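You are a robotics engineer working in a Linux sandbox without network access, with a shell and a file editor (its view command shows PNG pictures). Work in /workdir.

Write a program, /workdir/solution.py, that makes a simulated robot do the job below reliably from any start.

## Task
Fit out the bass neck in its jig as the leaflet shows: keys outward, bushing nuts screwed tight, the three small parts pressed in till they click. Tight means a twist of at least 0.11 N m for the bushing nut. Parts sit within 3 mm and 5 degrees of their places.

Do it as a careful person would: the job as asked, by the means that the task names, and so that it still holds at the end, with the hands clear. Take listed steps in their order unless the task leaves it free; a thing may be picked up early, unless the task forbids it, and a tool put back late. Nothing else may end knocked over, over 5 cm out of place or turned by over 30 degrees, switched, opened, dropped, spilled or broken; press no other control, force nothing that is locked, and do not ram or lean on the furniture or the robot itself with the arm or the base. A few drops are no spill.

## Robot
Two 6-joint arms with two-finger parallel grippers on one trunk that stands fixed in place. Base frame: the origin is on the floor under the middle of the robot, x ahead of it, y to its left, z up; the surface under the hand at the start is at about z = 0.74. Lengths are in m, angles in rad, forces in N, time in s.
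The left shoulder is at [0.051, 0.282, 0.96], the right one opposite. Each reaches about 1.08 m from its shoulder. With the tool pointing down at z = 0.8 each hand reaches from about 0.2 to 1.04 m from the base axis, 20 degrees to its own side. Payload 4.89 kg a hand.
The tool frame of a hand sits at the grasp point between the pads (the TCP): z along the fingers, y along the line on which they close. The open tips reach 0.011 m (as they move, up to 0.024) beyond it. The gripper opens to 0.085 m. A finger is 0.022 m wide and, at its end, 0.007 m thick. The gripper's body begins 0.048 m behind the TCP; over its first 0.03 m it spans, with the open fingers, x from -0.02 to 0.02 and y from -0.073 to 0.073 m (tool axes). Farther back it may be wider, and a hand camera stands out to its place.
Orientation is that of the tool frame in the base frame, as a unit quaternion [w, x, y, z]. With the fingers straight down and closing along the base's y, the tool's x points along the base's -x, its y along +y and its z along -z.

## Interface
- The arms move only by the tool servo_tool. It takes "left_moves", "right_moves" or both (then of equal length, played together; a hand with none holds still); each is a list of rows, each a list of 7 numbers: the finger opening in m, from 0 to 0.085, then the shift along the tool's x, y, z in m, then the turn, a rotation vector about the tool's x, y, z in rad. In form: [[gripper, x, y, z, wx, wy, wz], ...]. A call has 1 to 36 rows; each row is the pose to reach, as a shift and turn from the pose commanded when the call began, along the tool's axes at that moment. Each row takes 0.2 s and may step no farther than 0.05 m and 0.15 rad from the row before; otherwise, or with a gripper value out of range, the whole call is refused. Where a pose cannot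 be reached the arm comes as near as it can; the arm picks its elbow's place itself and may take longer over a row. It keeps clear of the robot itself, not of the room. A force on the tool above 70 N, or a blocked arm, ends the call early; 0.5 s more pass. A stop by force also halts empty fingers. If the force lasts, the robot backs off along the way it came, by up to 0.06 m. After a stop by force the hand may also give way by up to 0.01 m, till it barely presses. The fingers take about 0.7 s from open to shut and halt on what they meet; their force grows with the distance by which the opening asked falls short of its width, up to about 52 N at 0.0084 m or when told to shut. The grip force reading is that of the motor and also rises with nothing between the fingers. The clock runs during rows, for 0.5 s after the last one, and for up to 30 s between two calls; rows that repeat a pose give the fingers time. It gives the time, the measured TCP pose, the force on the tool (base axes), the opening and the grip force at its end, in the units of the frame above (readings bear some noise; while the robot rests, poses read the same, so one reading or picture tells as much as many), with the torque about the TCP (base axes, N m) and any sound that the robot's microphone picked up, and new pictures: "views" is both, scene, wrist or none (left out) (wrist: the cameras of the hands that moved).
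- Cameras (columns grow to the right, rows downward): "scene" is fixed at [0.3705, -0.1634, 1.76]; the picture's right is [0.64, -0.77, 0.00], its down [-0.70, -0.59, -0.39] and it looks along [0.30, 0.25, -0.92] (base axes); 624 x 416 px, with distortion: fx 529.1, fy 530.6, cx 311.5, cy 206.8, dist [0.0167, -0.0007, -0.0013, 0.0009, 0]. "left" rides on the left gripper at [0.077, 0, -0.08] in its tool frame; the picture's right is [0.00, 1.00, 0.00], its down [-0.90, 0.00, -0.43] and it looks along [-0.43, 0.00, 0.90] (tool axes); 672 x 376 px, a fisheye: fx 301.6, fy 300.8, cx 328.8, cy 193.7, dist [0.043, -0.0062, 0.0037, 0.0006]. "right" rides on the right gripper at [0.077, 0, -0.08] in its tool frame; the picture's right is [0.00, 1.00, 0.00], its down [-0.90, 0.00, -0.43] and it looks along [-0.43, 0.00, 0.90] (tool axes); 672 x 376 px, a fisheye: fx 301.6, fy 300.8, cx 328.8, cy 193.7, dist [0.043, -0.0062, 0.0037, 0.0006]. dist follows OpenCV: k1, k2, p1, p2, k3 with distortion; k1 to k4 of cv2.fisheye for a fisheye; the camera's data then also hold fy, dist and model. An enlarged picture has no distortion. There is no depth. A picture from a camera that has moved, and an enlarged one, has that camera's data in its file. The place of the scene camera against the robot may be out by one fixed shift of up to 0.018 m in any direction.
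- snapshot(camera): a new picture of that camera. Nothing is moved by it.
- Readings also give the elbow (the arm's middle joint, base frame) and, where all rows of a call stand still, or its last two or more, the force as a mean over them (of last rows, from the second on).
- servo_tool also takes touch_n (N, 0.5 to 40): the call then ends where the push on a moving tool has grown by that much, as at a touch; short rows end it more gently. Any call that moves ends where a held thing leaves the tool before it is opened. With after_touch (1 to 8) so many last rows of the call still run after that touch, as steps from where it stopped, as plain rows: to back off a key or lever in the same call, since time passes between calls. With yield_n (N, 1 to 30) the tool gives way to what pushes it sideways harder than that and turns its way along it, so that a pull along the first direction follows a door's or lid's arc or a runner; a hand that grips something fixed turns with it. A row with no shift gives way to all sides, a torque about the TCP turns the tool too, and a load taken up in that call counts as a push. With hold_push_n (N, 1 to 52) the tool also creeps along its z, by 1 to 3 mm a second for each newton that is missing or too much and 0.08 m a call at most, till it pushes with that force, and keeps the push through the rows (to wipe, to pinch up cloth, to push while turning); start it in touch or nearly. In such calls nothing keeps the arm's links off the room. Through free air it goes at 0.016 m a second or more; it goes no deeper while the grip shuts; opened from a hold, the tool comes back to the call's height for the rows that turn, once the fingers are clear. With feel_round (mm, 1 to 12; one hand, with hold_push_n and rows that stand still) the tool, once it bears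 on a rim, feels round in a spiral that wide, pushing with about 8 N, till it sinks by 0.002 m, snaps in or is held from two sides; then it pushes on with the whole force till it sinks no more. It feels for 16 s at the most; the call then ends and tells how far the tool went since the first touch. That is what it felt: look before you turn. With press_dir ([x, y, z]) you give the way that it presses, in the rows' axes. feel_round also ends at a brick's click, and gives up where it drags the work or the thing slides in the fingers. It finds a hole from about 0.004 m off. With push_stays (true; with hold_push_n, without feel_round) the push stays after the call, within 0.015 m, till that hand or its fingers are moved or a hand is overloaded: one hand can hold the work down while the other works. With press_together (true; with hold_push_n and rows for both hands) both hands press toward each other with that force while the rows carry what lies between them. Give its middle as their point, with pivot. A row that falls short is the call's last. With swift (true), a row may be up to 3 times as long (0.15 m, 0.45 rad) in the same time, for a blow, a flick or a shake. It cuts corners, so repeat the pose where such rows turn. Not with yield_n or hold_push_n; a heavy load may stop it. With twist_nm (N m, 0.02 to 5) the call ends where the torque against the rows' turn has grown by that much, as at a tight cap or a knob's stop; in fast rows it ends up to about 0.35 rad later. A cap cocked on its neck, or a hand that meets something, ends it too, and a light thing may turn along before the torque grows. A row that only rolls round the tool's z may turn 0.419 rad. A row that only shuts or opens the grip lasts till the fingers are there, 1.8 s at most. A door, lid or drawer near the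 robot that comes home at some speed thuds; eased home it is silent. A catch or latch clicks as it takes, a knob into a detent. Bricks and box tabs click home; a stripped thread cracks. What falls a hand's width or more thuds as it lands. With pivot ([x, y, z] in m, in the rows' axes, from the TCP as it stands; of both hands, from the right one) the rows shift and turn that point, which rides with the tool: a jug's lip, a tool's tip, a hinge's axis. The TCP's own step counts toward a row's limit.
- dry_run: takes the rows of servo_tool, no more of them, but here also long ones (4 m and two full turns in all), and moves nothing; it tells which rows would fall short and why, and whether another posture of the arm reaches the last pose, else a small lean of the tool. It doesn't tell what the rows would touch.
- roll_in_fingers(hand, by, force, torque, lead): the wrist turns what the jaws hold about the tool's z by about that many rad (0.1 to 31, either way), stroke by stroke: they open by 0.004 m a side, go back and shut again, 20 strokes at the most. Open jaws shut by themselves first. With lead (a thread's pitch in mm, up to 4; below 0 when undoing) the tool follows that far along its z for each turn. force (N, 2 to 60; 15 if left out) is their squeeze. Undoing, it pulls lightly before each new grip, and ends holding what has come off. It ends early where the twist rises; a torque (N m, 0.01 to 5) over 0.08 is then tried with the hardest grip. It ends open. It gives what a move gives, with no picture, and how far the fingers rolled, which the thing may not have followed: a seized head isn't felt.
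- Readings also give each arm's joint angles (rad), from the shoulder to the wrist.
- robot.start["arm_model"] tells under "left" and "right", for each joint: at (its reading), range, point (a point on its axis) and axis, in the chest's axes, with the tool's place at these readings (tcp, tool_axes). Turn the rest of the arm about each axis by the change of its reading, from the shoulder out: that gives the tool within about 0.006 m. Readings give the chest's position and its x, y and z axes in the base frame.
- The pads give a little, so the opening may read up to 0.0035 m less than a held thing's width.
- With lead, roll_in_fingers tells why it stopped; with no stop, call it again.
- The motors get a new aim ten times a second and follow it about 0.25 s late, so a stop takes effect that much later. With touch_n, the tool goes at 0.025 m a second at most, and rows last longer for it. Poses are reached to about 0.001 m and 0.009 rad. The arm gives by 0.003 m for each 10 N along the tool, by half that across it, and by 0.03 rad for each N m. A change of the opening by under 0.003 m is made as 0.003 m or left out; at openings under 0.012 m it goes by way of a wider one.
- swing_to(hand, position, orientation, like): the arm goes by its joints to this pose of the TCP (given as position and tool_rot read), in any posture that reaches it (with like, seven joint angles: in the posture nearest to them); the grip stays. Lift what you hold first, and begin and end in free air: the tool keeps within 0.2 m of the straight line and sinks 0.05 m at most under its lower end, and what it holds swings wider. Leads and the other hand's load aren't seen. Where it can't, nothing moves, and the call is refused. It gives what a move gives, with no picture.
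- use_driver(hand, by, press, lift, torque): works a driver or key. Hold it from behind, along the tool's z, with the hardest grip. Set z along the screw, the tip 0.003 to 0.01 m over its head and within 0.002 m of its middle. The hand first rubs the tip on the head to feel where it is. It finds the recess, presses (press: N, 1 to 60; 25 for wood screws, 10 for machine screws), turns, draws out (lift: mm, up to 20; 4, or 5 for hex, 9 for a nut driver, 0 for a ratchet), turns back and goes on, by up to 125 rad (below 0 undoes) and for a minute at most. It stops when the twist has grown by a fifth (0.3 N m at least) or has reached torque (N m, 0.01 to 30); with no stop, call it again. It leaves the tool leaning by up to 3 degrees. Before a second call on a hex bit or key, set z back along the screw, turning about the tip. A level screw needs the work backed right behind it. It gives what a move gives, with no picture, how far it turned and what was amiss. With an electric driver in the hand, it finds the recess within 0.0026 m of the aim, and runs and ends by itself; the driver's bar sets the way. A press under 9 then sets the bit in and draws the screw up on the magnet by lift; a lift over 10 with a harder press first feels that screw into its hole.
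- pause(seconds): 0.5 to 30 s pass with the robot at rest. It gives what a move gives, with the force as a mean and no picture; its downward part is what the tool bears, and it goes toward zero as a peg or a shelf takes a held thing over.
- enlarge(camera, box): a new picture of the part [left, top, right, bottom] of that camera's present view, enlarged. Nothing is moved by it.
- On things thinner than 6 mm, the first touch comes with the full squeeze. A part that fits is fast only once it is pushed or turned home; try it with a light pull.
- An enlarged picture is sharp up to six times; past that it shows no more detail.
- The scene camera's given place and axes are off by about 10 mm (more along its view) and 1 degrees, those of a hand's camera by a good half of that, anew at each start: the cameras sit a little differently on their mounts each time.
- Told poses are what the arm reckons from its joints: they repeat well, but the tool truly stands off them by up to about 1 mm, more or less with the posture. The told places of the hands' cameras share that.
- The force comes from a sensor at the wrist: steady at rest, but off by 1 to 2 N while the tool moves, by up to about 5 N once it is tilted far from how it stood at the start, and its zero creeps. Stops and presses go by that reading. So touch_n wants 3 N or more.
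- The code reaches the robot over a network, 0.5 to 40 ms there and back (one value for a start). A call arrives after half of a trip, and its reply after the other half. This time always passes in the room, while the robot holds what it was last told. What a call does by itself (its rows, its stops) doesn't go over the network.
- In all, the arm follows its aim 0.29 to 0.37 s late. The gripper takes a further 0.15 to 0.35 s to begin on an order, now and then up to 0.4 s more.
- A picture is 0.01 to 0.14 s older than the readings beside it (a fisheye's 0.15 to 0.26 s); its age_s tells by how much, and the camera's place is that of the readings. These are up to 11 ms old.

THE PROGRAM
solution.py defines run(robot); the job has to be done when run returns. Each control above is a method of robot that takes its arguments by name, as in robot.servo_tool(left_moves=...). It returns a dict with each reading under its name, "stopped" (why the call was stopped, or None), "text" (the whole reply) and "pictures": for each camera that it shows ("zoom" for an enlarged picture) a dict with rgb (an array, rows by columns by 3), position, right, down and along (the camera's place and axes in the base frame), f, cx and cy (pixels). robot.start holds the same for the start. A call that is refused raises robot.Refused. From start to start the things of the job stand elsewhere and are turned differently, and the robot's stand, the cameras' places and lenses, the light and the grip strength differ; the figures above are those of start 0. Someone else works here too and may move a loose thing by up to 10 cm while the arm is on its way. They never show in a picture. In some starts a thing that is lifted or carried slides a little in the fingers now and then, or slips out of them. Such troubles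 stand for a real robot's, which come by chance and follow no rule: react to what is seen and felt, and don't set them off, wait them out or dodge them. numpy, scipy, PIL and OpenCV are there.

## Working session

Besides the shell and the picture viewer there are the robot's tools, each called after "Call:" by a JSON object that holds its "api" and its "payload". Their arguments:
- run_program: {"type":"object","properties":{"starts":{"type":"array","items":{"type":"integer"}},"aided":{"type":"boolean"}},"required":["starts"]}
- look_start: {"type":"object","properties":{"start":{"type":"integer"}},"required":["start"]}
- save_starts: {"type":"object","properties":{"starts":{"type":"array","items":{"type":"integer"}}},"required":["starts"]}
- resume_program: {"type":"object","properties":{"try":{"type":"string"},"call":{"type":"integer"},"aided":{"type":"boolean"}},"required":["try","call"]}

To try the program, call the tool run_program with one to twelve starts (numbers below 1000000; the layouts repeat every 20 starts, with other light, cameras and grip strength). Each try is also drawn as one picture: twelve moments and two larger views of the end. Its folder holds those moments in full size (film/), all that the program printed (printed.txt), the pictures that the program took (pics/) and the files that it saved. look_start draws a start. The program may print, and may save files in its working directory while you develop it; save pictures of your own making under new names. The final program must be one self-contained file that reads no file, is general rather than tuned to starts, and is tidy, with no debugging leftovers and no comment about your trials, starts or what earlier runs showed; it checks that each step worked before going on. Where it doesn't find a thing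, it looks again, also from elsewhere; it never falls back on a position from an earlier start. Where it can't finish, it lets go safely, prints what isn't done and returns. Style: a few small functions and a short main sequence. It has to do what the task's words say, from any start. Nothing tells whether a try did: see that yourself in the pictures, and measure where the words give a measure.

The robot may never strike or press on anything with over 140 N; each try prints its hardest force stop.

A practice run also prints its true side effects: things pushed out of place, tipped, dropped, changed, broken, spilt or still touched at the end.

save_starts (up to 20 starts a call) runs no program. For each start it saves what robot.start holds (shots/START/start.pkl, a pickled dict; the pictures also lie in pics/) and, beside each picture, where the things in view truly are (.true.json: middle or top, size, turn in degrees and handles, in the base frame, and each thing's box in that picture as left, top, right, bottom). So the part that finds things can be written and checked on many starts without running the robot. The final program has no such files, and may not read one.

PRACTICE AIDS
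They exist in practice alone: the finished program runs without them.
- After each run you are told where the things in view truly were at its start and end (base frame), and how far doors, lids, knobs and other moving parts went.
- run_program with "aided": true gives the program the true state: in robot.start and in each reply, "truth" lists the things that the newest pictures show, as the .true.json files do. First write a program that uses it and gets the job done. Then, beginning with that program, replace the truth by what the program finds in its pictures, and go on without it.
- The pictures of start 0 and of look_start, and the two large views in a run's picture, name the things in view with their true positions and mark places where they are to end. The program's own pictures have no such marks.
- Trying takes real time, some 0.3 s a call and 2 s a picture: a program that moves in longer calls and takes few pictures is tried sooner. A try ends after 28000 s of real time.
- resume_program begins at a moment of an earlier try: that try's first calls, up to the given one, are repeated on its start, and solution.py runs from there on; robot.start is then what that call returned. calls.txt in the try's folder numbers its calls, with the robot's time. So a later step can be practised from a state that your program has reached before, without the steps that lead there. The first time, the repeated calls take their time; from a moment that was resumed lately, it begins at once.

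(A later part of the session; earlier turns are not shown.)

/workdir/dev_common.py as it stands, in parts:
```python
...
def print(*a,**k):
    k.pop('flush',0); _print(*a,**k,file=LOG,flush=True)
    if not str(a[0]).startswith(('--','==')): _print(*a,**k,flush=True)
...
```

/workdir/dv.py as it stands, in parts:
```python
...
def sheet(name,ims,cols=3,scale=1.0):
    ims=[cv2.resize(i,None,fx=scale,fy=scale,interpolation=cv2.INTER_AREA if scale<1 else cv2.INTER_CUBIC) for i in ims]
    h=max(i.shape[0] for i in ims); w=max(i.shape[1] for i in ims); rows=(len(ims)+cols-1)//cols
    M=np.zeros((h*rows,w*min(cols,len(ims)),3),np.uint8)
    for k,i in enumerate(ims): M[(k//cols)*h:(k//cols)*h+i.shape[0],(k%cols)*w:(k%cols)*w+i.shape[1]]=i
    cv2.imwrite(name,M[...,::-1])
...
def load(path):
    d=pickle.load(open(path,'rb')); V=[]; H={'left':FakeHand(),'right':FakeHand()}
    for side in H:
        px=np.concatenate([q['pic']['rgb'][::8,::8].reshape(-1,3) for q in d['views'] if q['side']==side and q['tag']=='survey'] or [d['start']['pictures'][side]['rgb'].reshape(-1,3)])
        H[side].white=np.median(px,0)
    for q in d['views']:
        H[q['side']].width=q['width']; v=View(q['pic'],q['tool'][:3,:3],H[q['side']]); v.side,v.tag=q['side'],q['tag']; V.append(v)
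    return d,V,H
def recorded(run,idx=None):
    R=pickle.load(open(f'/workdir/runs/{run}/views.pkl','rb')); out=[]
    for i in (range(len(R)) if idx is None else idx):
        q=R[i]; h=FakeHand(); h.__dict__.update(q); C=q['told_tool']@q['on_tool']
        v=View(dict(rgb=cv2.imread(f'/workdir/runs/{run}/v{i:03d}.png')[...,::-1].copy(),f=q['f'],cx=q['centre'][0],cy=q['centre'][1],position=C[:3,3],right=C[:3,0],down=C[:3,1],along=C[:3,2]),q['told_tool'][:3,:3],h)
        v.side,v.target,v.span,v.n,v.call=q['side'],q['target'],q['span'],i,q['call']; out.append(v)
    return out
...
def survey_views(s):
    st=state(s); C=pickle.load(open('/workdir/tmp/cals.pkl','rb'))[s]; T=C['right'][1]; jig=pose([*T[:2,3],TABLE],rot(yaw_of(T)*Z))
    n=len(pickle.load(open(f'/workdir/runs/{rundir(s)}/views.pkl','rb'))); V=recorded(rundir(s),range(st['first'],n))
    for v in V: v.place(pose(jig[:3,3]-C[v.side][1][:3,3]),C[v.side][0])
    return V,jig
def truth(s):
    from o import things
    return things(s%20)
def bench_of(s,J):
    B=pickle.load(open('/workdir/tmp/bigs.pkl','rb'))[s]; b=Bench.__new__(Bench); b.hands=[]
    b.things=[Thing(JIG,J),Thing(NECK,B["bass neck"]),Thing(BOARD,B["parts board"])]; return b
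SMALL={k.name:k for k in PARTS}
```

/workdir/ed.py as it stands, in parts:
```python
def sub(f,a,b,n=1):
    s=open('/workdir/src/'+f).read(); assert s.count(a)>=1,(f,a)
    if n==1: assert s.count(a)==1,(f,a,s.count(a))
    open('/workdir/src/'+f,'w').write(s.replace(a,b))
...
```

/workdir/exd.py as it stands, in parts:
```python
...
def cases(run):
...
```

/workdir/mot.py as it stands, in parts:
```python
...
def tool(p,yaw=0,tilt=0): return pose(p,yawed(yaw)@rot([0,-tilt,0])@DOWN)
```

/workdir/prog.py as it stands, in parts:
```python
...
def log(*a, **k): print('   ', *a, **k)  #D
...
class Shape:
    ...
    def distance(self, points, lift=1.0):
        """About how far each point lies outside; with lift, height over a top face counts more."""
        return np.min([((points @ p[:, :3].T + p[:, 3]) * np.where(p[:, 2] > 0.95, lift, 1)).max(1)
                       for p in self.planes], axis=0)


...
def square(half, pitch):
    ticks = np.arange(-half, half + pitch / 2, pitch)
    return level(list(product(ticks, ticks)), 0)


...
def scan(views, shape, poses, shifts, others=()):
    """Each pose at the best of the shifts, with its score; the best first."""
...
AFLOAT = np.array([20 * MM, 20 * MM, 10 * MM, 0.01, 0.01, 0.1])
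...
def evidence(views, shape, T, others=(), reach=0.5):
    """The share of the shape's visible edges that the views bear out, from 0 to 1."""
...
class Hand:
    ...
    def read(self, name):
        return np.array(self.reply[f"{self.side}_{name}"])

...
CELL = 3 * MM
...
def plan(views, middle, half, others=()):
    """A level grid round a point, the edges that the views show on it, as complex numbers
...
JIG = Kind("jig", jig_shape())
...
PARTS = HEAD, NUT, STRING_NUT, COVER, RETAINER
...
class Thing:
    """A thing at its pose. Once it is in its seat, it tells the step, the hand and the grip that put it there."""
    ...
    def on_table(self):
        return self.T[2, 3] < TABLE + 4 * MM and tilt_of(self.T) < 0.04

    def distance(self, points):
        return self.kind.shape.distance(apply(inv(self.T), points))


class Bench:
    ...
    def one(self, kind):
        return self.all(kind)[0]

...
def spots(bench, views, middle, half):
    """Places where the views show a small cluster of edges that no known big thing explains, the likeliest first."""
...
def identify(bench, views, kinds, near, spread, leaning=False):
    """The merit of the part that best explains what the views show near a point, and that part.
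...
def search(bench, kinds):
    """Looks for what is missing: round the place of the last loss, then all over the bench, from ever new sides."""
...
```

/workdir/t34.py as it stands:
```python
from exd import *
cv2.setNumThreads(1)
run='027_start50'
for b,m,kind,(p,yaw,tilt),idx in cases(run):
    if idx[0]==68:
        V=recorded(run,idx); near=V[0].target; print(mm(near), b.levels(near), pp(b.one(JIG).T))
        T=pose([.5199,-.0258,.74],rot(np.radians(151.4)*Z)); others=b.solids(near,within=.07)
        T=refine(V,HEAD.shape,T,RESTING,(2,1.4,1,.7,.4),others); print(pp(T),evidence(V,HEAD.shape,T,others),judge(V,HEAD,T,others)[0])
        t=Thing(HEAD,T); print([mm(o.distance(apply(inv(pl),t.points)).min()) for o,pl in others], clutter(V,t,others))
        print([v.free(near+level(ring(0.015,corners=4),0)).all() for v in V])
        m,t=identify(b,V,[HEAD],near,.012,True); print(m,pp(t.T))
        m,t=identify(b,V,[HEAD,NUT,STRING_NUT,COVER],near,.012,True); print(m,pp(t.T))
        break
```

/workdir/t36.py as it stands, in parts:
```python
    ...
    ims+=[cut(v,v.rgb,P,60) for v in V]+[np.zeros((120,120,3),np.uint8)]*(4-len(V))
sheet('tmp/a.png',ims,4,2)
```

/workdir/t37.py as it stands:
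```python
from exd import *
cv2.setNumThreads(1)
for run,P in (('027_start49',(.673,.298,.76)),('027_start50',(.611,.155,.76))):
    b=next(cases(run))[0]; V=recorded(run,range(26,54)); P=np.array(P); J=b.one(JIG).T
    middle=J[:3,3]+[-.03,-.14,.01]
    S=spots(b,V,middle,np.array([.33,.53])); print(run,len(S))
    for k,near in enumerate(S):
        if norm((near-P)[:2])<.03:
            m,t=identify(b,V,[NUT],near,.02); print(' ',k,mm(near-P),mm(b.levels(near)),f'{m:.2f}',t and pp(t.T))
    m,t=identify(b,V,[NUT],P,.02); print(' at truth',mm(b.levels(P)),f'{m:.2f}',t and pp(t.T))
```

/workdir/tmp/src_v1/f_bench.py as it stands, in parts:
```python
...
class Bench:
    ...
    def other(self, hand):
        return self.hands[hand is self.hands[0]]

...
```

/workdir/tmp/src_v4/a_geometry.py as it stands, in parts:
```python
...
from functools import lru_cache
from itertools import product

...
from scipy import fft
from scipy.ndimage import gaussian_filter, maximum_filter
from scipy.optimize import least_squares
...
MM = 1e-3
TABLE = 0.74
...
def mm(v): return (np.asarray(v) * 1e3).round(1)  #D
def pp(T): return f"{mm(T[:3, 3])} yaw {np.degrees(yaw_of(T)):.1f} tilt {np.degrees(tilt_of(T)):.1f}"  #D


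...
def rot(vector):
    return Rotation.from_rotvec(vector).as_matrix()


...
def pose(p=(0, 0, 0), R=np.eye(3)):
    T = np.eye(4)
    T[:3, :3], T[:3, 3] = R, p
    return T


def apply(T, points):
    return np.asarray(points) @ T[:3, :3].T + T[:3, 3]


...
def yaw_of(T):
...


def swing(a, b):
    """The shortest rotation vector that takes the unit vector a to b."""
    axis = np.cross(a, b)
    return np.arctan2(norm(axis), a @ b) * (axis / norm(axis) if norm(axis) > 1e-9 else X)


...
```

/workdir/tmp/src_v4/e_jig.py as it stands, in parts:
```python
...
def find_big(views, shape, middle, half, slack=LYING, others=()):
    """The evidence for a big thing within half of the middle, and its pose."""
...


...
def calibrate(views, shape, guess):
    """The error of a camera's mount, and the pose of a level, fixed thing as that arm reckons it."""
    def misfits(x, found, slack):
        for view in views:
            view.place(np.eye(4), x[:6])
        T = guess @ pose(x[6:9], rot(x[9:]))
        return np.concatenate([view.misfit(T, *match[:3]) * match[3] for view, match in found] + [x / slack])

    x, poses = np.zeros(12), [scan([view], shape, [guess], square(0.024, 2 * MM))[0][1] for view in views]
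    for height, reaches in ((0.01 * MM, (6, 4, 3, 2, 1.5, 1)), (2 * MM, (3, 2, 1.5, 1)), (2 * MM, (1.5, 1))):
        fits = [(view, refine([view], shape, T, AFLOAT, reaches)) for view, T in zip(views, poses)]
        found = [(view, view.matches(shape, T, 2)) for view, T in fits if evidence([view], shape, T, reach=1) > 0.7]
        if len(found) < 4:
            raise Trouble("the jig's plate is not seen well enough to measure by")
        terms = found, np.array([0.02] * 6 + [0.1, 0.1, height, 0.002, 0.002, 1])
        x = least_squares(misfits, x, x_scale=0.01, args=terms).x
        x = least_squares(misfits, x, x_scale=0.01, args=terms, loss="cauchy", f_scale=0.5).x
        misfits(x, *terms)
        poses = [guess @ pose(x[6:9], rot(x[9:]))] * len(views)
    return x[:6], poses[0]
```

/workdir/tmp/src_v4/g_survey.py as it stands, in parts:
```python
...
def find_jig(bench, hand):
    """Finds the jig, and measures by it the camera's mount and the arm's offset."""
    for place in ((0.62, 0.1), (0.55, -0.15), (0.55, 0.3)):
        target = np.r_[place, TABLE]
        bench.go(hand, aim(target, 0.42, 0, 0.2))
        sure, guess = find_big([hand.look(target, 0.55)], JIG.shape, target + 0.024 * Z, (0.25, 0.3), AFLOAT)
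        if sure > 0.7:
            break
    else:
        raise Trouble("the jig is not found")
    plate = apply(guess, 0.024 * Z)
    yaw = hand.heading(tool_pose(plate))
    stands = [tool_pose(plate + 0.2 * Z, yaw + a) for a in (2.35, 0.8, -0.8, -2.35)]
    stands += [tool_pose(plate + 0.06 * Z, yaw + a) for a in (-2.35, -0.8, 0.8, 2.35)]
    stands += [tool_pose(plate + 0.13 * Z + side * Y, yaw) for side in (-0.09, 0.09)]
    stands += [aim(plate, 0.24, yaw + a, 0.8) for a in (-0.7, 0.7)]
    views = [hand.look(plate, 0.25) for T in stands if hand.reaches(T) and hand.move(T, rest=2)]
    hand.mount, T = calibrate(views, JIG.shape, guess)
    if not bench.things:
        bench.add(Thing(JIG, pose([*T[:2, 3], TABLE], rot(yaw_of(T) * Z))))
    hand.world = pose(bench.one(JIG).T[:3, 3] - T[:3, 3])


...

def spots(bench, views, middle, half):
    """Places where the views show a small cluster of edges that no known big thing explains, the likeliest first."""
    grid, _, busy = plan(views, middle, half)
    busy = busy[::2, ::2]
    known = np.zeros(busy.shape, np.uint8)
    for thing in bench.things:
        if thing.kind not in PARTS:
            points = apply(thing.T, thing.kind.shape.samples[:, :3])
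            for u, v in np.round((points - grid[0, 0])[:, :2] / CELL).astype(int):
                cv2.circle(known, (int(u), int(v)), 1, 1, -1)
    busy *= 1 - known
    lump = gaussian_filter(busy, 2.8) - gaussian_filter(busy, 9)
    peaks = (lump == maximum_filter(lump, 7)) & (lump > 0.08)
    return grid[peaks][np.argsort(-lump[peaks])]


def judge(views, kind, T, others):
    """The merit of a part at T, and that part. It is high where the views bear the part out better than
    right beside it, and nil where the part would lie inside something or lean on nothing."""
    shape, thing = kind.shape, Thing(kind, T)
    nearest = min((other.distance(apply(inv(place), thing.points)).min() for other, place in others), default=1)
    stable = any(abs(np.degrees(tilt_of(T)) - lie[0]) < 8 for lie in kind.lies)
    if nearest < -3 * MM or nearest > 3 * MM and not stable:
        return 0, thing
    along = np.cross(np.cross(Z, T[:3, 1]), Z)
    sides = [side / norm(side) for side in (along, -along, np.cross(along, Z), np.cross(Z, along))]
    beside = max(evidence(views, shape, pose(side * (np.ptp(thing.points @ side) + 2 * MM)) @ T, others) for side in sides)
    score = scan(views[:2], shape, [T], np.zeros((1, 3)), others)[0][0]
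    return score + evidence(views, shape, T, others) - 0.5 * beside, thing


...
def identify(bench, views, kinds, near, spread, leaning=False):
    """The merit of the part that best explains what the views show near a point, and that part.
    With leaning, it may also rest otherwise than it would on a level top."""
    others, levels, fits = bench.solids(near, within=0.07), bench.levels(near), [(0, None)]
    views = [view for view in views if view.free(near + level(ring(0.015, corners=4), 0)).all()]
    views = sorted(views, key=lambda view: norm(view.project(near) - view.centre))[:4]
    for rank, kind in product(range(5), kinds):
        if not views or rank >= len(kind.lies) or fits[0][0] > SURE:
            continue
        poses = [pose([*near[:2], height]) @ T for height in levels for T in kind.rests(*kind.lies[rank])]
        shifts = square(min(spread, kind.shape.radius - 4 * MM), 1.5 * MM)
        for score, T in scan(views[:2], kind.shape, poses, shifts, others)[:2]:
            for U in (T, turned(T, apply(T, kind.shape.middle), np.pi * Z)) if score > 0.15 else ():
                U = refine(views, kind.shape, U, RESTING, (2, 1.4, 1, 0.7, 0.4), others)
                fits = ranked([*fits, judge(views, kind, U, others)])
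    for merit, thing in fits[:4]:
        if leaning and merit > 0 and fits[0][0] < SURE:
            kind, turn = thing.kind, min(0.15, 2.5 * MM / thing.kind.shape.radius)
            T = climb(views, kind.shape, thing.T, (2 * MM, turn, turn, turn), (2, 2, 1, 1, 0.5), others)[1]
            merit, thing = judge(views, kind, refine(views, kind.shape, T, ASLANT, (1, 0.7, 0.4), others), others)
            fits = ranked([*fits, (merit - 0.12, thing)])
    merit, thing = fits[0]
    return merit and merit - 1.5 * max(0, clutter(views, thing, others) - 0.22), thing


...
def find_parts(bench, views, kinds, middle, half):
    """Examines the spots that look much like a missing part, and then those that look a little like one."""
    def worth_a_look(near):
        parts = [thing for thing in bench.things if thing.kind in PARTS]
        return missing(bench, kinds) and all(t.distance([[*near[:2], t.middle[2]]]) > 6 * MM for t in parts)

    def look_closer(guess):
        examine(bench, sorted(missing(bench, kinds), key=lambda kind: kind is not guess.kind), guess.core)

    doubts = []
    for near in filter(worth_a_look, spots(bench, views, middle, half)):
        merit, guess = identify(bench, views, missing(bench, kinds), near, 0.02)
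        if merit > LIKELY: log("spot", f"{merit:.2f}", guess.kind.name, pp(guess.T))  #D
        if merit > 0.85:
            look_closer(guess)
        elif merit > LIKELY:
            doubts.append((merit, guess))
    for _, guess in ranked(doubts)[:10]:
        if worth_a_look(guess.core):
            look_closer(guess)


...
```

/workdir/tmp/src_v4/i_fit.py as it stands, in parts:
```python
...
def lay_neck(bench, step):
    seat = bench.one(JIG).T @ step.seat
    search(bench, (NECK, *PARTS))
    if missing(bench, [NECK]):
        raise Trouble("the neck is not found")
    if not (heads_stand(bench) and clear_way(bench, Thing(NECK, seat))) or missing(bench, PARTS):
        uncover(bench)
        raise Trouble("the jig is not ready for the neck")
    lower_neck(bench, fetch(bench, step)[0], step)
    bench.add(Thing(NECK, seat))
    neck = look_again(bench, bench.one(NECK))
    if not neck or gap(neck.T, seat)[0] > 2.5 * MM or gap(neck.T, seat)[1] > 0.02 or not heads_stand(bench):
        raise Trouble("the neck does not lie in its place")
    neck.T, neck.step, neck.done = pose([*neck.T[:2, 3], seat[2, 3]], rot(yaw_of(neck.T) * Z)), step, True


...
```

```bash
cd /workdir && python3 - <<'E'
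from ed import *
sub('src/e_jig.py','''    for height, reaches in ((0.01 * MM, (6, 4, 3, 2, 1.5, 1)), (2 * MM, (3, 2, 1.5, 1)), (2 * MM, (1.5, 1))):
''','''    guess = on_table(guess)
    for reaches in ((6, 4, 3, 2, 1.5, 1), (3, 2, 1.5, 1), (1.5, 1)):
''')
sub('src/e_jig.py','''        terms = found, np.array(''','''        height = 2 * MM if any(view.tool[2, 2] > -0.9 for view, _ in found) else 0.01 * MM
        terms = found, np.array(''')
sub('src/e_jig.py','''    """The error of a camera's mount, and the pose of a level, fixed thing as that arm reckons it."""''','''    """The error of a camera's mount, and the pose of a level, fixed thing as that arm reckons it.
    Only views by a leaning hand can tell the height of the thing from that of the camera."""''')
sub('src/a_geometry.py','''def swing(a, b):''','''def levelled(T, height=TABLE):
    return pose([*T[:2, 3], height], rot(yaw_of(T) * Z))


def swing(a, b):''')
sub('src/e_jig.py','on_table(guess)','levelled(guess)')
sub('src/g_survey.py','Thing(JIG, pose([*T[:2, 3], TABLE], rot(yaw_of(T) * Z)))','Thing(JIG, levelled(T))')
sub('src/i_fit.py','pose([*neck.T[:2, 3], seat[2, 3]], rot(yaw_of(neck.T) * Z))','levelled(neck.T, seat[2, 3])')
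E
python3 build.py; cat > t38.py <<'E'
from exd import *
cv2.setNumThreads(1)
for run in sys.argv[1:]:
  R=pickle.load(open(f'runs/{run}/views.pkl','rb'))
  d=pickle.load(open(f'runs/{run}/state00.pkl','rb'))
  for h in d['hands']:
    idx=[i for i in range(26) if R[i]['side']==h['side']]
    V=recorded(run,idx); target=V[0].target
    sure,guess=find_big([V[0]],JIG.shape,target+.024*Z,(.25,.3),AFLOAT)
    m,T=calibrate(V[1:],JIG.shape,guess)
    print(run,h['side'][0],f'guess z {guess[2,3]*1e3:.0f}',pp(T),'old z',mm(TABLE-h['world'][2,3]),'dmount',mm(m-h['mount']),np.round(sorted(evidence([v],JIG.shape,T) for v in V[1:])[:2],2),flush=True)
E
ls runs | grep -E '^02[4-7]' | tr '\n' ' '; time (python3 t38.py 027_start4{6,7,9} 024_start{5,14} > tmp/o1 & python3 t38.py 027_start{48,50,53} 024_start{19,2} > tmp/o2; wait); cat tmp/o1 tmp/o2
```

```text
024_start11 024_start12 024_start14 024_start19 024_start3 024_start5 025_start5 026_start14 027_start46 027_start47 027_start48 027_start49 027_start50 027_start53 027_start46 l guess z 753 [561.56  99.72 739.64] yaw -90.11 tilt 0.19 old z 739.64 dmount [-0.  0. -0.  0.  0.  0.] [0.68 0.75]
027_start46 r guess z 744 [560.82 103.04 738.58] yaw -89.99 tilt 0.16 old z 738.58 dmount [ 0. -0.  0. -0. -0. -0.] [0.8  0.81]
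027_start47 l guess z 738 [563.44 202.41 740.36] yaw -90.02 tilt 0.12 old z 740.36 dmount [ 0. -0. -0. -0. -0. -0.] [0.78 0.84]
027_start47 r guess z 731 [561.81 199.5  738.45] yaw -90.27 tilt 0.12 old z 738.45 dmount [ 0. -0.  0. -0. -0.  0.] [0.65 0.76]
027_start49 l guess z 756 [612.27 153.9  729.6 ] yaw -89.95 tilt 0.34 old z 729.6 dmount [-0. -0.  0. -0.  0. -0.] [0.17 0.17]
027_start49 r guess z 742 [612.85 150.74 739.32] yaw -89.96 tilt 0.18 old z 739.32 dmount [ 0. -0.  0. -0. -0. -0.] [0.77 0.79]
024_start5 l guess z 740 [562.68 103.81 739.74] yaw -90.09 tilt 0.32 old z 739.74 dmount [ 0. -0. -0. -0. -0.  0.] [0.77 0.79]
024_start5 r guess z 749 [561.9  101.12 739.1 ] yaw -89.90 tilt 0.30 old z 739.1 dmount [-0.  0.  0.  0.  0.  0.] [0.63 0.75]
024_start14 l guess z 741 [661.58   0.54 739.55] yaw -89.99 tilt 0.23 old z 739.55 dmount [ 0.  0. -0. -0. -0.  0.] [0.77 0.79]
024_start14 r guess z 740 [661.18   4.15 738.37] yaw -89.93 tilt 0.25 old z 738.37 dmount [-0.  0. -0. -0.  0.  0.] [0.69 0.72]
027_start48 l guess z 735 [561.93  54.06 739.73] yaw -89.99 tilt 0.22 old z 739.73 dmount [-0.  0. -0.  0.  0.  0.] [0.79 0.83]
027_start48 r guess z 737 [563.18  50.73 738.94] yaw -90.05 tilt 0.15 old z 738.94 dmount [-0.  0. -0. -0.  0.  0.] [0.74 0.84]
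027_start50 l guess z 751 [613.29  50.81 739.9 ] yaw -90.05 tilt 0.15 old z 739.9 dmount [-0. -0. -0. -0.  0. -0.] [0.8  0.81]
027_start50 r guess z 737 [610.91  52.4  738.78] yaw -90.08 tilt 0.17 old z 738.78 dmount [ 0.   -0.    0.   -0.01 -0.01 -0.  ] [0.76 0.77]
027_start53 l guess z 749 [661.44 100.55 739.7 ] yaw -90.01 tilt 0.16 old z 739.7 dmount [-0. -0. -0. -0.  0. -0.] [0.82 0.84]
027_start53 r guess z 738 [661.31 102.58 738.73] yaw -90.00 tilt 0.06 old z 738.73 dmount [-0. -0. -0. -0.  0.  0.] [0.79 0.81]
024_start19 l guess z 731 [561.47 100.34 739.74] yaw -90.13 tilt 0.23 old z 739.74 dmount [ 0.  0.  0.  0. -0.  0.] [0.79 0.79]
024_start19 r guess z 738 [561.69 102.18 739.12] yaw -90.13 tilt 0.15 old z 739.12 dmount [ 0.  0.  0.  0. -0. -0.] [0.76 0.8 ]Traceback (most recent call last):
  File "<stdin>", line 2, in <module>
  File "/workdir/ed.py", line 2, in sub
    s=open('/workdir/src/'+f).read(); assert s.count(a)>=1,(f,a)
      ~~~~^^^^^^^^^^^^^^^^^^^
FileNotFoundError: [Errno 2] No such file or directory: '/workdir/src/src/e_jig.py'
Traceback (most recent call last):
  File "/workdir/t38.py", line 4, in <module>
    R=pickle.load(open(f'runs/{run}/views.pkl','rb'))
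                  ~~~~^^^^^^^^^^^^^^^^^^^^^^^^^^^^^^
FileNotFoundError: [Errno 2] No such file or directory: 'runs/024_start2/views.pkl'

real	0m42.922s
user	1m22.469s
sys	0m0.462s
```

```bash
cd /workdir && python3 - <<'E'
from ed import *
sub('e_jig.py','''    for height, reaches in ((0.01 * MM, (6, 4, 3, 2, 1.5, 1)), (2 * MM, (3, 2, 1.5, 1)), (2 * MM, (1.5, 1))):
''','''    guess = levelled(guess)
    for reaches in ((6, 4, 3, 2, 1.5, 1), (3, 2, 1.5, 1), (1.5, 1)):
''')
sub('e_jig.py','''        terms = found, np.array(''','''        height = 2 * MM if any(view.tool[2, 2] > -0.9 for view, _ in found) else 0.01 * MM
        terms = found, np.array(''')
sub('e_jig.py','''    """The error of a camera's mount, and the pose of a level, fixed thing as that arm reckons it."""''','''    """The error of a camera's mount, and the pose of a level, fixed thing as that arm reckons it.
    Only views by a leaning hand can tell the height of the thing from that of the camera."""''')
sub('a_geometry.py','''def swing(a, b):''','''def levelled(T, height=TABLE):
    return pose([*T[:2, 3], height], rot(yaw_of(T) * Z))


def swing(a, b):''')
sub('g_survey.py','Thing(JIG, pose([*T[:2, 3], TABLE], rot(yaw_of(T) * Z)))','Thing(JIG, levelled(T))')
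sub('i_fit.py','pose([*neck.T[:2, 3], seat[2, 3]], rot(yaw_of(neck.T) * Z))','levelled(neck.T, seat[2, 3])')
E
python3 build.py; time (python3 t38.py 027_start4{6,7,9} 024_start{5,14,3} > tmp/o1 & python3 t38.py 027_start{48,50,53} 024_start{19,11,12} > tmp/o2; wait); cat tmp/o1 tmp/o2
```

```text
027_start46 l guess z 753 [561.56  99.71 739.64] yaw -90.11 tilt 0.19 old z 739.64 dmount [-0. -0.  0. -0.  0. -0.] [0.67 0.75]
027_start46 r guess z 744 [560.82 103.04 738.57] yaw -89.99 tilt 0.16 old z 738.58 dmount [-0.    0.    0.01 -0.    0.01  0.01] [0.8 0.8]
027_start47 l guess z 738 [563.44 202.41 740.36] yaw -90.02 tilt 0.12 old z 740.36 dmount [ 0.  0.  0.  0. -0. -0.] [0.78 0.84]
027_start47 r guess z 731 [561.81 199.5  738.45] yaw -90.27 tilt 0.12 old z 738.45 dmount [ 0.  0.  0.  0. -0.  0.] [0.66 0.76]
027_start49 l guess z 756 [612.28 153.9  739.36] yaw -89.97 tilt 0.28 old z 729.6 dmount [-0.    0.07 -9.8   0.11 -0.01  0.2 ] [0.8  0.83]
027_start49 r guess z 742 [612.85 150.73 739.33] yaw -89.96 tilt 0.18 old z 739.32 dmount [-0.    0.   -0.    0.01  0.01  0.01] [0.77 0.79]
024_start5 l guess z 740 [562.68 103.81 739.74] yaw -90.09 tilt 0.32 old z 739.74 dmount [ 0.   -0.    0.   -0.   -0.01 -0.  ] [0.77 0.79]
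024_start5 r guess z 749 [561.9  101.12 739.1 ] yaw -89.90 tilt 0.29 old z 739.1 dmount [ 0.  0. -0.  0. -0. -0.] [0.63 0.74]
024_start14 l guess z 741 [661.58   0.54 739.56] yaw -89.99 tilt 0.23 old z 739.55 dmount [ 0.    0.   -0.01  0.   -0.01  0.  ] [0.76 0.79]
024_start14 r guess z 740 [661.18   4.15 738.37] yaw -89.93 tilt 0.25 old z 738.37 dmount [ 0.    0.   -0.    0.02 -0.01 -0.  ] [0.69 0.71]
024_start3 l guess z 740 [562.05 100.57 739.23] yaw -89.97 tilt 0.16 old z 739.24 dmount [ 0. -0.  0.  0. -0. -0.] [0.81 0.82]
024_start3 r guess z 736 [561.19 102.74 738.81] yaw -89.98 tilt 0.13 old z 738.85 dmount [-0.    0.01  0.05  0.02  0.02  0.01] [0.73 0.73]
027_start48 l guess z 735 [561.93  54.06 739.73] yaw -89.99 tilt 0.22 old z 739.73 dmount [ 0. -0. -0. -0. -0. -0.] [0.79 0.83]
027_start48 r guess z 737 [563.18  50.73 738.94] yaw -90.05 tilt 0.15 old z 738.94 dmount [ 0. -0. -0. -0. -0. -0.] [0.74 0.84]
027_start50 l guess z 751 [613.29  50.81 739.9 ] yaw -90.05 tilt 0.15 old z 739.9 dmount [ 0.  0.  0.  0. -0. -0.] [0.8  0.81]
027_start50 r guess z 737 [610.91  52.4  738.78] yaw -90.08 tilt 0.17 old z 738.78 dmount [ 0.    0.   -0.    0.01 -0.    0.  ] [0.76 0.77]
027_start53 l guess z 749 [661.44 100.55 739.7 ] yaw -90.01 tilt 0.16 old z 739.7 dmount [ 0. -0.  0.  0. -0. -0.] [0.82 0.84]
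027_start53 r guess z 738 [661.31 102.58 738.73] yaw -90.00 tilt 0.05 old z 738.73 dmount [-0.   -0.    0.   -0.01  0.    0.01] [0.79 0.81]
024_start19 l guess z 731 [561.47 100.34 739.74] yaw -90.13 tilt 0.23 old z 739.74 dmount [ 0.    0.   -0.    0.   -0.01  0.  ] [0.79 0.79]
024_start19 r guess z 738 [561.69 102.17 739.12] yaw -90.13 tilt 0.15 old z 739.12 dmount [-0.   -0.   -0.   -0.01  0.02 -0.  ] [0.76 0.8 ]
024_start11 l guess z 739 [560.59   2.39 739.9 ] yaw -89.94 tilt 0.16 old z 739.9 dmount [-0. -0. -0. -0.  0.  0.] [0.79 0.8 ]
024_start11 r guess z 739 [563.38   1.74 738.63] yaw -90.04 tilt 0.07 old z 738.63 dmount [ 0.  0.  0.  0. -0.  0.] [0.76 0.82]
024_start12 l guess z 744 [663.82 151.75 739.96] yaw -90.06 tilt 0.08 old z 739.96 dmount [-0.  0.  0.  0. -0.  0.] [0.84 0.85]
024_start12 r guess z 742 [661.29 150.69 739.07] yaw -90.04 tilt 0.04 old z 739.07 dmount [ 0.  0. -0.  0. -0. -0.] [0.66 0.79]
real	0m54.110s
user	1m46.291s
sys	0m0.477s
```

```bash
cd /workdir && python3 - <<'E'
from ed import *
sub('g_survey.py','''def judge(views, kind, T, others):''','''def room_round(points, others):
    """The least gap between the points and the others."""
    return min((shape.distance(apply(inv(T), points)).min() for shape, T in others), default=1)


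def judge(views, kind, T, others):''')
sub('g_survey.py','''    nearest = min((other.distance(apply(inv(place), thing.points)).min() for other, place in others), default=1)
''','''    nearest = room_round(thing.points, others)
''')
sub('g_survey.py','''        shifts = square(min(spread, kind.shape.radius - 4 * MM), 1.5 * MM)
        for score, T in scan(views[:2], kind.shape, poses, shifts, others)[:2]:
''','''        found = scan(views[:2], kind.shape, poses, square(spread, 1.5 * MM), others)
        for score, T in islice((fit for fit in found if room_round(apply(fit[1], kind.shape.points), others) > -4 * MM), 2):
''')
sub('g_survey.py','near, 0.02)','near, 0.018)')
sub('a_geometry.py','from itertools import product','from itertools import islice, product')
E
python3 build.py; python3 t34.py; python3 t37.py; sed -n 1,40p tmp/o.py; ls runs | grep -E '^02[0-3]' | tr '\n' ' '
```

```text
[520.2  -25.8  765.97] [np.float64(0.74)] [610.91  52.4  740.  ] yaw -90.08 tilt 0.00
[520.01 -25.54 740.12] yaw 151.42 tilt 0.12 0.7276313308568741 1.0614386134161988
[np.float64(2.7), np.float64(166.58)] 0.06380405
[np.True_, np.True_]
1.0616981025693468 [520.   -25.53 740.08] yaw 151.10 tilt 0.10
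1.0616981025693468 [520.   -25.53 740.08] yaw 151.10 tilt 0.10
027_start49 125
  31 [ 14.85  -2.26 -10.  ] [740. 752.] 1.11 [675.06 296.98 752.65] yaw -139.56 tilt 2.25
 at truth [740. 752.] 1.11 [675.06 296.98 752.65] yaw -139.58 tilt 2.24
027_start50 136
  66 [ -3.09 -11.6  -10.  ] [740. 752.] 1.09 [610.34 155.79 752.66] yaw -140.82 tilt 1.56
 at truth [740. 752.] 1.11 [610.21 155.6  752.77] yaw 39.34 tilt 1.54
import json,numpy as np
def things(s):
    out={}
    for c in ('scene','left','right'):
        for t in json.load(open(f'/workdir/shots/{s}/pics/000_{c}.true.json'))['things']: out[(t['name'],tuple(t['centre']))]=t
    return [t for t in out.values() if 'size' in t]
if __name__=='__main__':
  small=('machine head','bushing nut','string nut','truss rod cover','string retainer')
  print({t['name']:t['size'] for s in range(20) for t in things(s) if t['name'] not in small})
  for s in range(20):
    T=things(s); row=[]
    for o in T:
        if o['name'] in small or o['name'] in('parts board',): continue
        a=np.radians(o['yaw']); R=np.array([[np.cos(a),np.sin(a)],[-np.sin(a),np.cos(a)]])
        ds=[(np.linalg.norm((abs(R@(np.array(p['centre'][:2])-o['centre'][:2]))-np.array(o['size'][:2])/2).clip(0)),p['name']) for p in T if p['name'] in small]
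        d,n=min(ds)
        if d<.11: row.append(f"{o['name'][:18]}:{d*1e3:.0f}({n[:8]})")
    print(s,len([p for p in T if p['name'] in small]),row)
020_start20 020_start21 020_start22 020_start23 020_start24 020_start25 020_start26 020_start27 020_start28 020_start29 021_start30 021_start31 021_start32 021_start33 021_start34 021_start35 021_start36 021_start37 021_start38 021_start39 022_start0 022_start1 023_start11 023_start12 023_start14 023_start16 023_start18 023_start19 023_start2 023_start3 023_start4 023_start5 
```

```bash
cd /workdir && cat > t39.py <<'E'
# survey-level merit of every true part
from exd import *
cv2.setNumThreads(1)
def get(a):
    if a.isdigit():
        s=int(a); V,J=survey_views(s); b=bench_of(s,J); tr=truth(s)
    else:
        R=pickle.load(open(f'runs/{a}/views.pkl','rb')); L=open(f'runs/{a}/log.txt').read()
        n,first=map(int,re.search(r'survey (\d+) \[(\d+)\]',L).groups())
        b=next(cases(a))[0]; V=recorded(a,range(first,first+n)); tr=truth(int(a.split('start')[1]))
    return b,V,[(SMALL[t['name']],np.array(t['centre'])) for t in tr if t['name'] in SMALL]
if __name__=='__main__':
  for a in sys.argv[1:]:
    b,V,tr=get(a); J=b.one(JIG).T; middle=J[:3,3]+[-.03,-.14,.01]
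    S=spots(b,V,middle,np.array([.33,.53])); out=[]; t0=time.process_time(); n=0
    for kind,P in tr:
        res=[(0,-1)]
        for k,near in enumerate(S):
            if norm((near-P)[:2])<.018+kind.shape.radius*.7 and max(res)[0]<.85:
                m,t=identify(b,V,[kind],near,.018); n+=1
                if t and norm((t.middle-P)[:2])<.007: res.append((m,k))
        out.append(f'{kind.name.split()[0][:4]} {max(res)[0]:.2f}@{max(res)[1]}'+'!'*int(max(res)[0]<.85))
    print(a,len(S),len(tr),' '.join(out),f'{(time.process_time()-t0)/n:.1f}s',flush=True)
E
time (python3 t39.py 2{0..9} 024_start{3,5,11,12,14,19} > tmp/o1 & python3 t39.py 3{0..9} 027_start{46,47,48,49,50,53} > tmp/o2; wait); cat tmp/o1 tmp/o2
```

```text
Still running in the background as job /tmp/bash_jobs.1000/a95fa1a076fd (pid 17532).
```

```bash
cd /workdir && cat tmp/o1 tmp/o2
```

```text
20 115 11 mach 0.95@1 mach 1.03@4 mach 0.90@5 mach 1.00@3 bush 1.07@6 bush 1.07@2 bush 1.06@7 bush 1.04@0 stri 0.89@11 trus 1.18@16 stri 1.21@8 6.1s
21 131 11 mach 1.00@8 mach 1.00@4 mach 0.97@6 mach 0.99@0 bush 1.11@3 bush 1.05@5 bush 0.83@7! bush 1.20@1 stri 1.09@12 trus 1.22@18 stri 1.31@2 5.0s
22 114 11 mach 0.91@4 mach 0.96@5 mach 0.92@0 mach 0.91@1 bush 1.10@6 bush 1.09@23 bush 1.06@2 bush 1.03@3 stri 0.91@10 trus 1.23@12 stri 1.29@7 5.5s
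23 118 11 mach 0.90@4 mach 0.88@5 mach 0.93@1 mach 0.90@7 bush 1.15@9 bush 1.13@11 bush 0.83@3! bush 1.16@0 stri 1.02@6 trus 1.19@19 stri 1.26@2 6.9s
24 113 11 mach 1.00@2 mach 0.84@6! mach 0.88@7 mach 0.92@8 bush 1.26@0 bush 1.17@3 bush 1.16@1 bush 1.08@5 stri 1.12@12 trus 1.24@17 stri 1.33@4 4.9s
25 115 11 mach 1.01@6 mach 1.03@1 mach 1.01@5 mach 0.94@4 bush 1.19@2 bush 1.18@7 bush 1.29@3 bush 1.14@8 stri 1.07@9 trus 1.27@13 stri 1.35@0 3.3s
26 116 11 mach 0.87@6 mach 0.85@3! mach 0.96@1 mach 0.85@5! bush 1.20@10 bush 1.01@8 bush 0.99@2 bush 1.24@0 stri 1.18@7 trus 1.18@34 stri 1.23@4 8.7s
27 120 11 mach 0.98@5 mach 1.03@1 mach 0.95@4 mach 1.01@7 bush 1.00@2 bush 1.14@6 bush 1.17@0 bush 1.14@26 stri 1.03@9 trus 1.16@27 stri 1.36@3 4.9s
28 111 11 mach 0.98@8 mach 0.89@2 mach 0.94@3 mach 0.92@5 bush 1.18@0 bush 1.19@4 bush 1.03@6 bush 1.19@1 stri 0.95@12 trus 1.29@10 stri 1.30@7 5.3s
29 128 11 mach 0.98@2 mach 0.96@6 mach 0.94@5 mach 1.02@3 bush 0.99@58 bush 0.88@4 bush 0.98@0 bush 1.01@1 stri 1.03@7 trus 1.10@14 stri 1.19@19 4.8s
024_start3 129 11 mach 0.98@4 mach 0.96@5 mach 1.04@1 mach 0.99@6 bush 1.17@8 bush 1.05@12 bush 0.95@3 bush 1.00@0 stri 0.96@9 trus 1.13@13 stri 1.22@2 5.3s
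024_start5 137 11 mach 0.84@3! mach 0.89@1 mach 0.93@6 mach 0.78@5! bush 0.94@2 bush 1.05@8 bush 1.08@4 bush 0.98@7 stri 1.01@10 trus 1.26@12 stri 1.30@0 6.3s
024_start11 126 11 mach 1.01@6 mach 0.98@7 mach 0.98@4 mach 1.03@1 bush 1.04@0 bush 1.14@8 bush 1.02@3 bush 1.16@2 stri 1.05@11 trus 1.24@15 stri 1.30@5 5.6s
30 132 11 mach 1.06@7 mach 0.96@6 mach 0.95@0 mach 1.01@5 bush 1.18@1 bush 1.16@4 bush 1.20@89 bush 1.13@3 stri 1.01@10 trus 1.28@17 stri 1.42@2 4.8s
31 129 11 mach 0.92@7 mach 0.93@6 mach 0.93@8 mach 1.01@0 bush 1.01@2 bush 1.03@4 bush 1.00@3 bush 1.05@1 stri 0.96@16 trus 1.21@11 stri 1.22@5 5.0s
32 122 11 mach 0.99@3 mach 0.88@0 mach 0.88@8 mach 1.01@1 bush 1.01@5 bush 1.24@2 bush 1.02@7 bush 1.09@6 stri 1.04@13 trus 1.32@9 stri 1.36@4 3.7s
33 119 11 mach 0.90@6 mach 1.01@3 mach 0.95@1 mach 0.99@4 bush 1.13@2 bush 1.26@0 bush 1.02@10 bush 0.90@7 stri 1.16@8 trus 1.25@12 stri 1.28@5 4.9s
34 115 11 mach 0.98@3 mach 0.97@8 mach 1.07@1 mach 0.95@7 bush 1.17@4 bush 0.82@6! bush 1.13@5 bush 1.23@0 stri 1.17@19 trus 1.31@10 stri 1.31@2 6.3s
35 112 11 mach 0.91@4 mach 0.93@6 mach 0.92@3 mach 0.93@9 bush 0.89@1 bush 1.10@0 bush 1.05@2 bush 0.96@7 stri 1.12@13 trus 1.18@16 stri 1.22@5 6.7s
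36 110 11 mach 0.99@5 mach 0.99@4 mach 0.94@0 mach 0.89@2 bush 1.09@8 bush 1.09@7 bush 1.14@6 bush 1.09@1 stri 1.04@10 trus 1.23@24 stri 1.29@3 7.4s
37 111 11 mach 0.98@7 mach 0.87@3 mach 0.87@4 mach 0.84@6! bush 1.15@1 bush 1.19@8 bush 1.06@5 bush 1.06@0 stri 1.00@42 trus 1.19@10 stri 1.19@2 7.2s
38 107 11 mach 0.98@7 mach 1.03@3 mach 0.90@5 mach 0.97@1 bush 1.03@6 bush 0.99@8 bush 1.04@2 bush 1.13@4 stri 1.13@9 trus 1.32@15 stri 1.27@0 4.5s
39 116 11 mach 0.89@5 mach 0.97@6 mach 0.91@2 mach 0.94@7 bush 1.20@0 bush 0.96@1 bush 0.58@22! bush 0.97@3 stri 0.87@50 trus 1.18@16 stri 1.20@4 6.7s
027_start46 128 11 mach 0.94@6 mach 1.00@1 mach 0.98@5 mach 0.98@4 bush 1.01@11 bush 1.15@7 bush 1.05@2 bush 1.05@0 stri 1.17@10 trus 1.24@17 stri 1.31@3 6.1s
027_start47 107 11 mach 0.91@6 mach 1.01@5 mach 0.93@2 mach 1.00@7 bush 1.28@0 bush 1.13@4 bush 1.06@1 bush 1.17@33 stri 1.07@10 trus 1.31@13 stri 1.29@3 4.2s
027_start48 122 11 mach 1.02@9 mach 0.94@3 mach 0.93@4 mach 1.02@7 bush 1.14@0 bush 1.10@2 bush 1.17@5 bush 1.06@1 stri 1.01@12 trus 1.28@8 stri 1.33@6 5.2s
```

```bash
cd /workdir && kill -- -17532; cat > t40.py <<'E'
from t39 import *
from scipy.ndimage import grey_opening
def spots2(bench, busy, grid, lines):
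    busy=busy.copy()
    known = np.zeros(busy.shape, np.uint8)
    for thing in bench.things:
        if thing.kind not in PARTS:
            points = apply(thing.T, thing.kind.shape.samples[:, :3])
            for u, v in np.round((points - grid[0, 0])[:, :2] / CELL).astype(int):
                cv2.circle(known, (int(u), int(v)), 1, 1, -1)
    if lines:
        thick=maximum_filter(busy,3); busy=(busy-np.maximum(*(grey_opening(thick,size) for size in ((1,lines),(lines,1))))).clip(0)
    busy *= 1 - known
    lump = gaussian_filter(busy, 2.8) - gaussian_filter(busy, 9)
    peaks = (lump == maximum_filter(lump, 7)) & (lump > 0.05)
    o=np.argsort(-lump[peaks]); return grid[peaks][o],lump[peaks][o],lump
for a in sys.argv[1:]:
    b,V,tr=get(a); J=b.one(JIG).T; middle=J[:3,3]+[-.03,-.14,.01]
    grid,_,busy=plan(V,middle,np.array([.33,.53])); busy=busy[::2,::2]; ims=[]
    for lines in (0,35):
        S,L,lump=spots2(b,busy,grid,lines); out=[]
        for kind,P in tr:
            k=[k for k,near in enumerate(S) if norm((near-P)[:2])<.012+kind.shape.radius*.5]
            out.append((L[k[0]],k[0],kind.name[:4]) if k else (0,-1,kind.name[:4]))
        print(a,lines,(L>.08).sum(),(L>.06).sum(),' '.join(f'{n} {l:.2f}@{k}' for l,k,n in sorted(out)[:3]),flush=True)
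        ims.append(np.repeat((lump*900).clip(0,255).astype(np.uint8)[...,None],3,2))
    if a=='39': sheet('tmp/a.png',ims,2,2)
E
time (python3 t40.py 2{0..9} 024_start{3,5,11,12,14,19} > tmp/o1 & python3 t40.py 3{0..9} 027_start{46,47,48,49,50,53} > tmp/o2; wait); cat tmp/o1 tmp/o2 | paste - -
```

```text
20 0 115 133 trus 0.29@16 stri 0.33@11 stri 0.37@8	20 35 50 68 stri 0.06@62 mach 0.20@18 trus 0.25@14
21 0 131 140 trus 0.31@18 stri 0.34@12 mach 0.38@8	21 35 51 65 bush 0.24@19 trus 0.30@11 mach 0.34@8
22 0 114 129 bush 0.25@23 trus 0.29@12 stri 0.31@10	22 35 52 63 bush 0.20@21 stri 0.23@19 bush 0.27@12
23 0 118 136 trus 0.28@19 bush 0.32@11 bush 0.34@9	23 35 66 87 bush 0.24@18 trus 0.28@15 mach 0.31@13
24 0 113 130 trus 0.28@17 stri 0.32@12 mach 0.42@8	24 35 52 59 trus 0.22@18 mach 0.30@9 stri 0.31@8
25 0 115 128 trus 0.32@13 stri 0.39@9 bush 0.42@8	25 35 58 73 bush 0.20@23 mach 0.30@12 mach 0.30@11
26 0 116 133 trus 0.23@34 bush 0.35@10 bush 0.36@8	26 35 57 67 bush 0.17@21 trus 0.22@15 bush 0.29@10
27 0 120 131 trus 0.25@27 bush 0.25@26 stri 0.35@9	27 35 54 64 bush 0.16@25 trus 0.21@17 bush 0.32@9
28 0 111 125 stri 0.34@12 trus 0.36@10 mach 0.39@8	28 35 53 63 stri 0.35@10 trus 0.35@9 mach 0.41@8
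29 0 128 140 bush 0.19@58 stri 0.29@19 trus 0.31@14	29 35 65 79 bush 0.15@28 bush 0.27@17 trus 0.34@10
024_start3 0 129 147 trus 0.30@13 bush 0.34@12 stri 0.35@9	024_start3 35 56 66 bush 0.26@14 bush 0.32@12 trus 0.32@11
024_start5 0 137 152 trus 0.31@12 stri 0.36@10 bush 0.39@8	024_start5 35 54 68 bush 0.10@42 bush 0.30@11 bush 0.32@10
024_start11 0 126 133 trus 0.29@15 stri 0.33@11 bush 0.41@8	024_start11 35 45 64 bush 0.22@17 trus 0.28@10 bush 0.31@8
024_start12 0 130 138 stri 0.28@14 trus 0.37@9 mach 0.39@8	024_start12 35 41 57 bush 0.17@17 stri 0.25@12 bush 0.29@9
024_start14 0 132 146 stri 0.29@16 trus 0.40@9 mach 0.40@8	024_start14 35 44 62 bush 0.15@20 bush 0.29@10 stri 0.32@9
024_start19 0 128 139 bush 0.26@24 stri 0.27@18 trus 0.30@14	024_start19 35 42 56 bush 0.16@19 mach 0.17@17 stri 0.21@15
30 0 132 146 bush 0.13@89 trus 0.30@17 stri 0.36@10	30 35 57 73 bush 0.16@26 mach 0.21@18 trus 0.29@14
31 0 129 138 stri 0.30@16 trus 0.33@11 mach 0.41@8	31 35 61 74 bush 0.27@17 bush 0.27@16 stri 0.28@13
32 0 122 134 stri 0.29@13 trus 0.34@9 mach 0.40@8	32 35 52 59 bush 0.17@22 stri 0.26@18 bush 0.28@12
33 0 119 132 trus 0.32@12 bush 0.36@10 stri 0.38@8	33 35 57 66 trus 0.30@13 bush 0.36@9 stri 0.38@8
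34 0 115 133 stri 0.28@19 trus 0.37@10 mach 0.40@8	34 35 53 63 bush 0.13@31 stri 0.32@11 mach 0.33@9
35 0 112 126 trus 0.28@16 stri 0.29@13 mach 0.34@9	35 35 56 73 mach 0.16@29 trus 0.28@13 stri 0.28@12
36 0 110 116 trus 0.27@24 stri 0.35@10 bush 0.39@8	36 35 61 73 bush 0.23@21 trus 0.26@15 stri 0.32@9
37 0 111 124 stri 0.23@42 trus 0.34@10 bush 0.37@8	37 35 51 63 stri 0.14@32 bush 0.14@30 mach 0.30@11
38 0 107 124 trus 0.30@15 stri 0.38@9 bush 0.44@8	38 35 48 66 bush 0.28@15 stri 0.31@11 trus 0.32@9
39 0 116 128 bush 0.27@22 stri 0.27@19 trus 0.29@16	39 35 47 60 mach 0.19@21 bush 0.21@19 stri 0.22@17
027_start46 0 128 133 trus 0.27@17 bush 0.34@11 stri 0.37@10	027_start46 35 46 58 bush 0.17@15 trus 0.22@11 bush 0.29@8
027_start47 0 107 120 bush 0.22@33 trus 0.27@13 stri 0.35@10	027_start47 35 45 54 bush 0.17@19 trus 0.24@13 stri 0.33@8
027_start48 0 122 132 stri 0.35@12 mach 0.38@9 trus 0.39@8	027_start48 35 52 57 stri 0.35@10 trus 0.39@9 bush 0.39@8
027_start49 0 125 132 bush 0.23@31 trus 0.34@12 stri 0.38@8	027_start49 35 42 52 bush 0.15@21 bush 0.24@13 mach 0.34@8
027_start50 0 136 144 bush 0.16@66 trus 0.32@12 stri 0.35@10	027_start50 35 46 63 bush 0.16@17 trus 0.29@11 mach 0.34@9
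027_start53 0 122 139 stri 0.33@12 trus 0.34@11 bush 0.37@9	027_start53 35 40 56 trus 0.31@11 stri 0.31@10 bush 0.33@8
real	1m51.768s
user	3m35.073s
sys	0m1.535s
```

View /workdir/tmp/a.png

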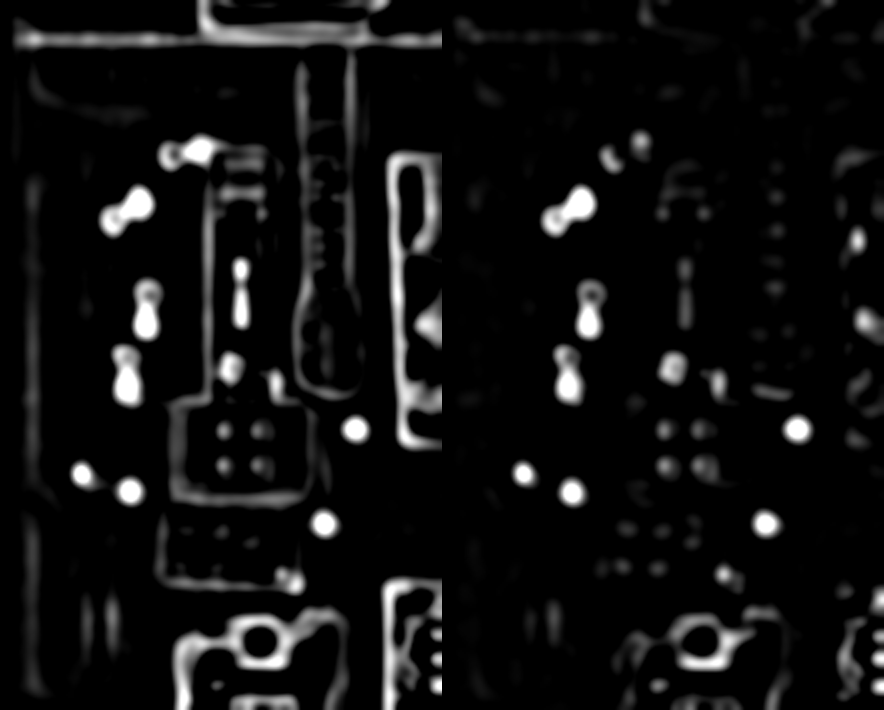

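```bash
cd /workdir && python3 - <<'E'
from ed import *
s=open('src/g_survey.py').read()
a=s.index('def spots('); b=s.index('def room_round(')
s=s[:a]+'''def spots(bench, views, middle, half):
    """Places where the views show a small cluster of edges that no known big thing explains, the likeliest first,
    and for each how much of it is left without the long straight lines of the furniture."""
    grid, _, busy = plan(views, middle, half)
    busy = busy[::2, ::2]
    unknown = np.ones(busy.shape, np.uint8)
    for thing in bench.things:
        if thing.kind not in PARTS:
            points = apply(thing.T, thing.kind.shape.samples[:, :3])
            for u, v in np.round((points - grid[0, 0])[:, :2] / CELL).astype(int):
                cv2.circle(unknown, (int(u), int(v)), 1, 0, -1)
    lines = np.maximum(*(grey_opening(maximum_filter(busy, 3), size) for size in ((1, 35), (35, 1))))
    lump, apart = (gaussian_filter(edges * unknown, 2.8) - gaussian_filter(edges * unknown, 9)
                   for edges in (busy, (busy - lines).clip(0)))
    peaks = (lump == maximum_filter(lump, 7)) & (lump > 0.08)
    order = np.argsort(-(lump + apart)[peaks])
    return zip(grid[peaks][order], apart[peaks][order])


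'''+s[b:]
open('src/g_survey.py','w').write(s)
sub('g_survey.py','''    for near in filter(worth_a_look, spots(bench, views, middle, half)):
''','''    for near, apart in spots(bench, views, middle, half):
        if not worth_a_look(near):
            continue
''')
sub('g_survey.py','doubts.append((merit, guess))','doubts.append((merit + 2 * min(apart, 0.15), guess))')
sub('a_geometry.py','gaussian_filter, maximum_filter','gaussian_filter, grey_opening, maximum_filter')
E
./mk.sh "roll=(8,), faults={'bass neck':{1:0.5},'machine head':{2:0.4},'bushing nut':{2:0.5}}"
```

```text
(no output)
```

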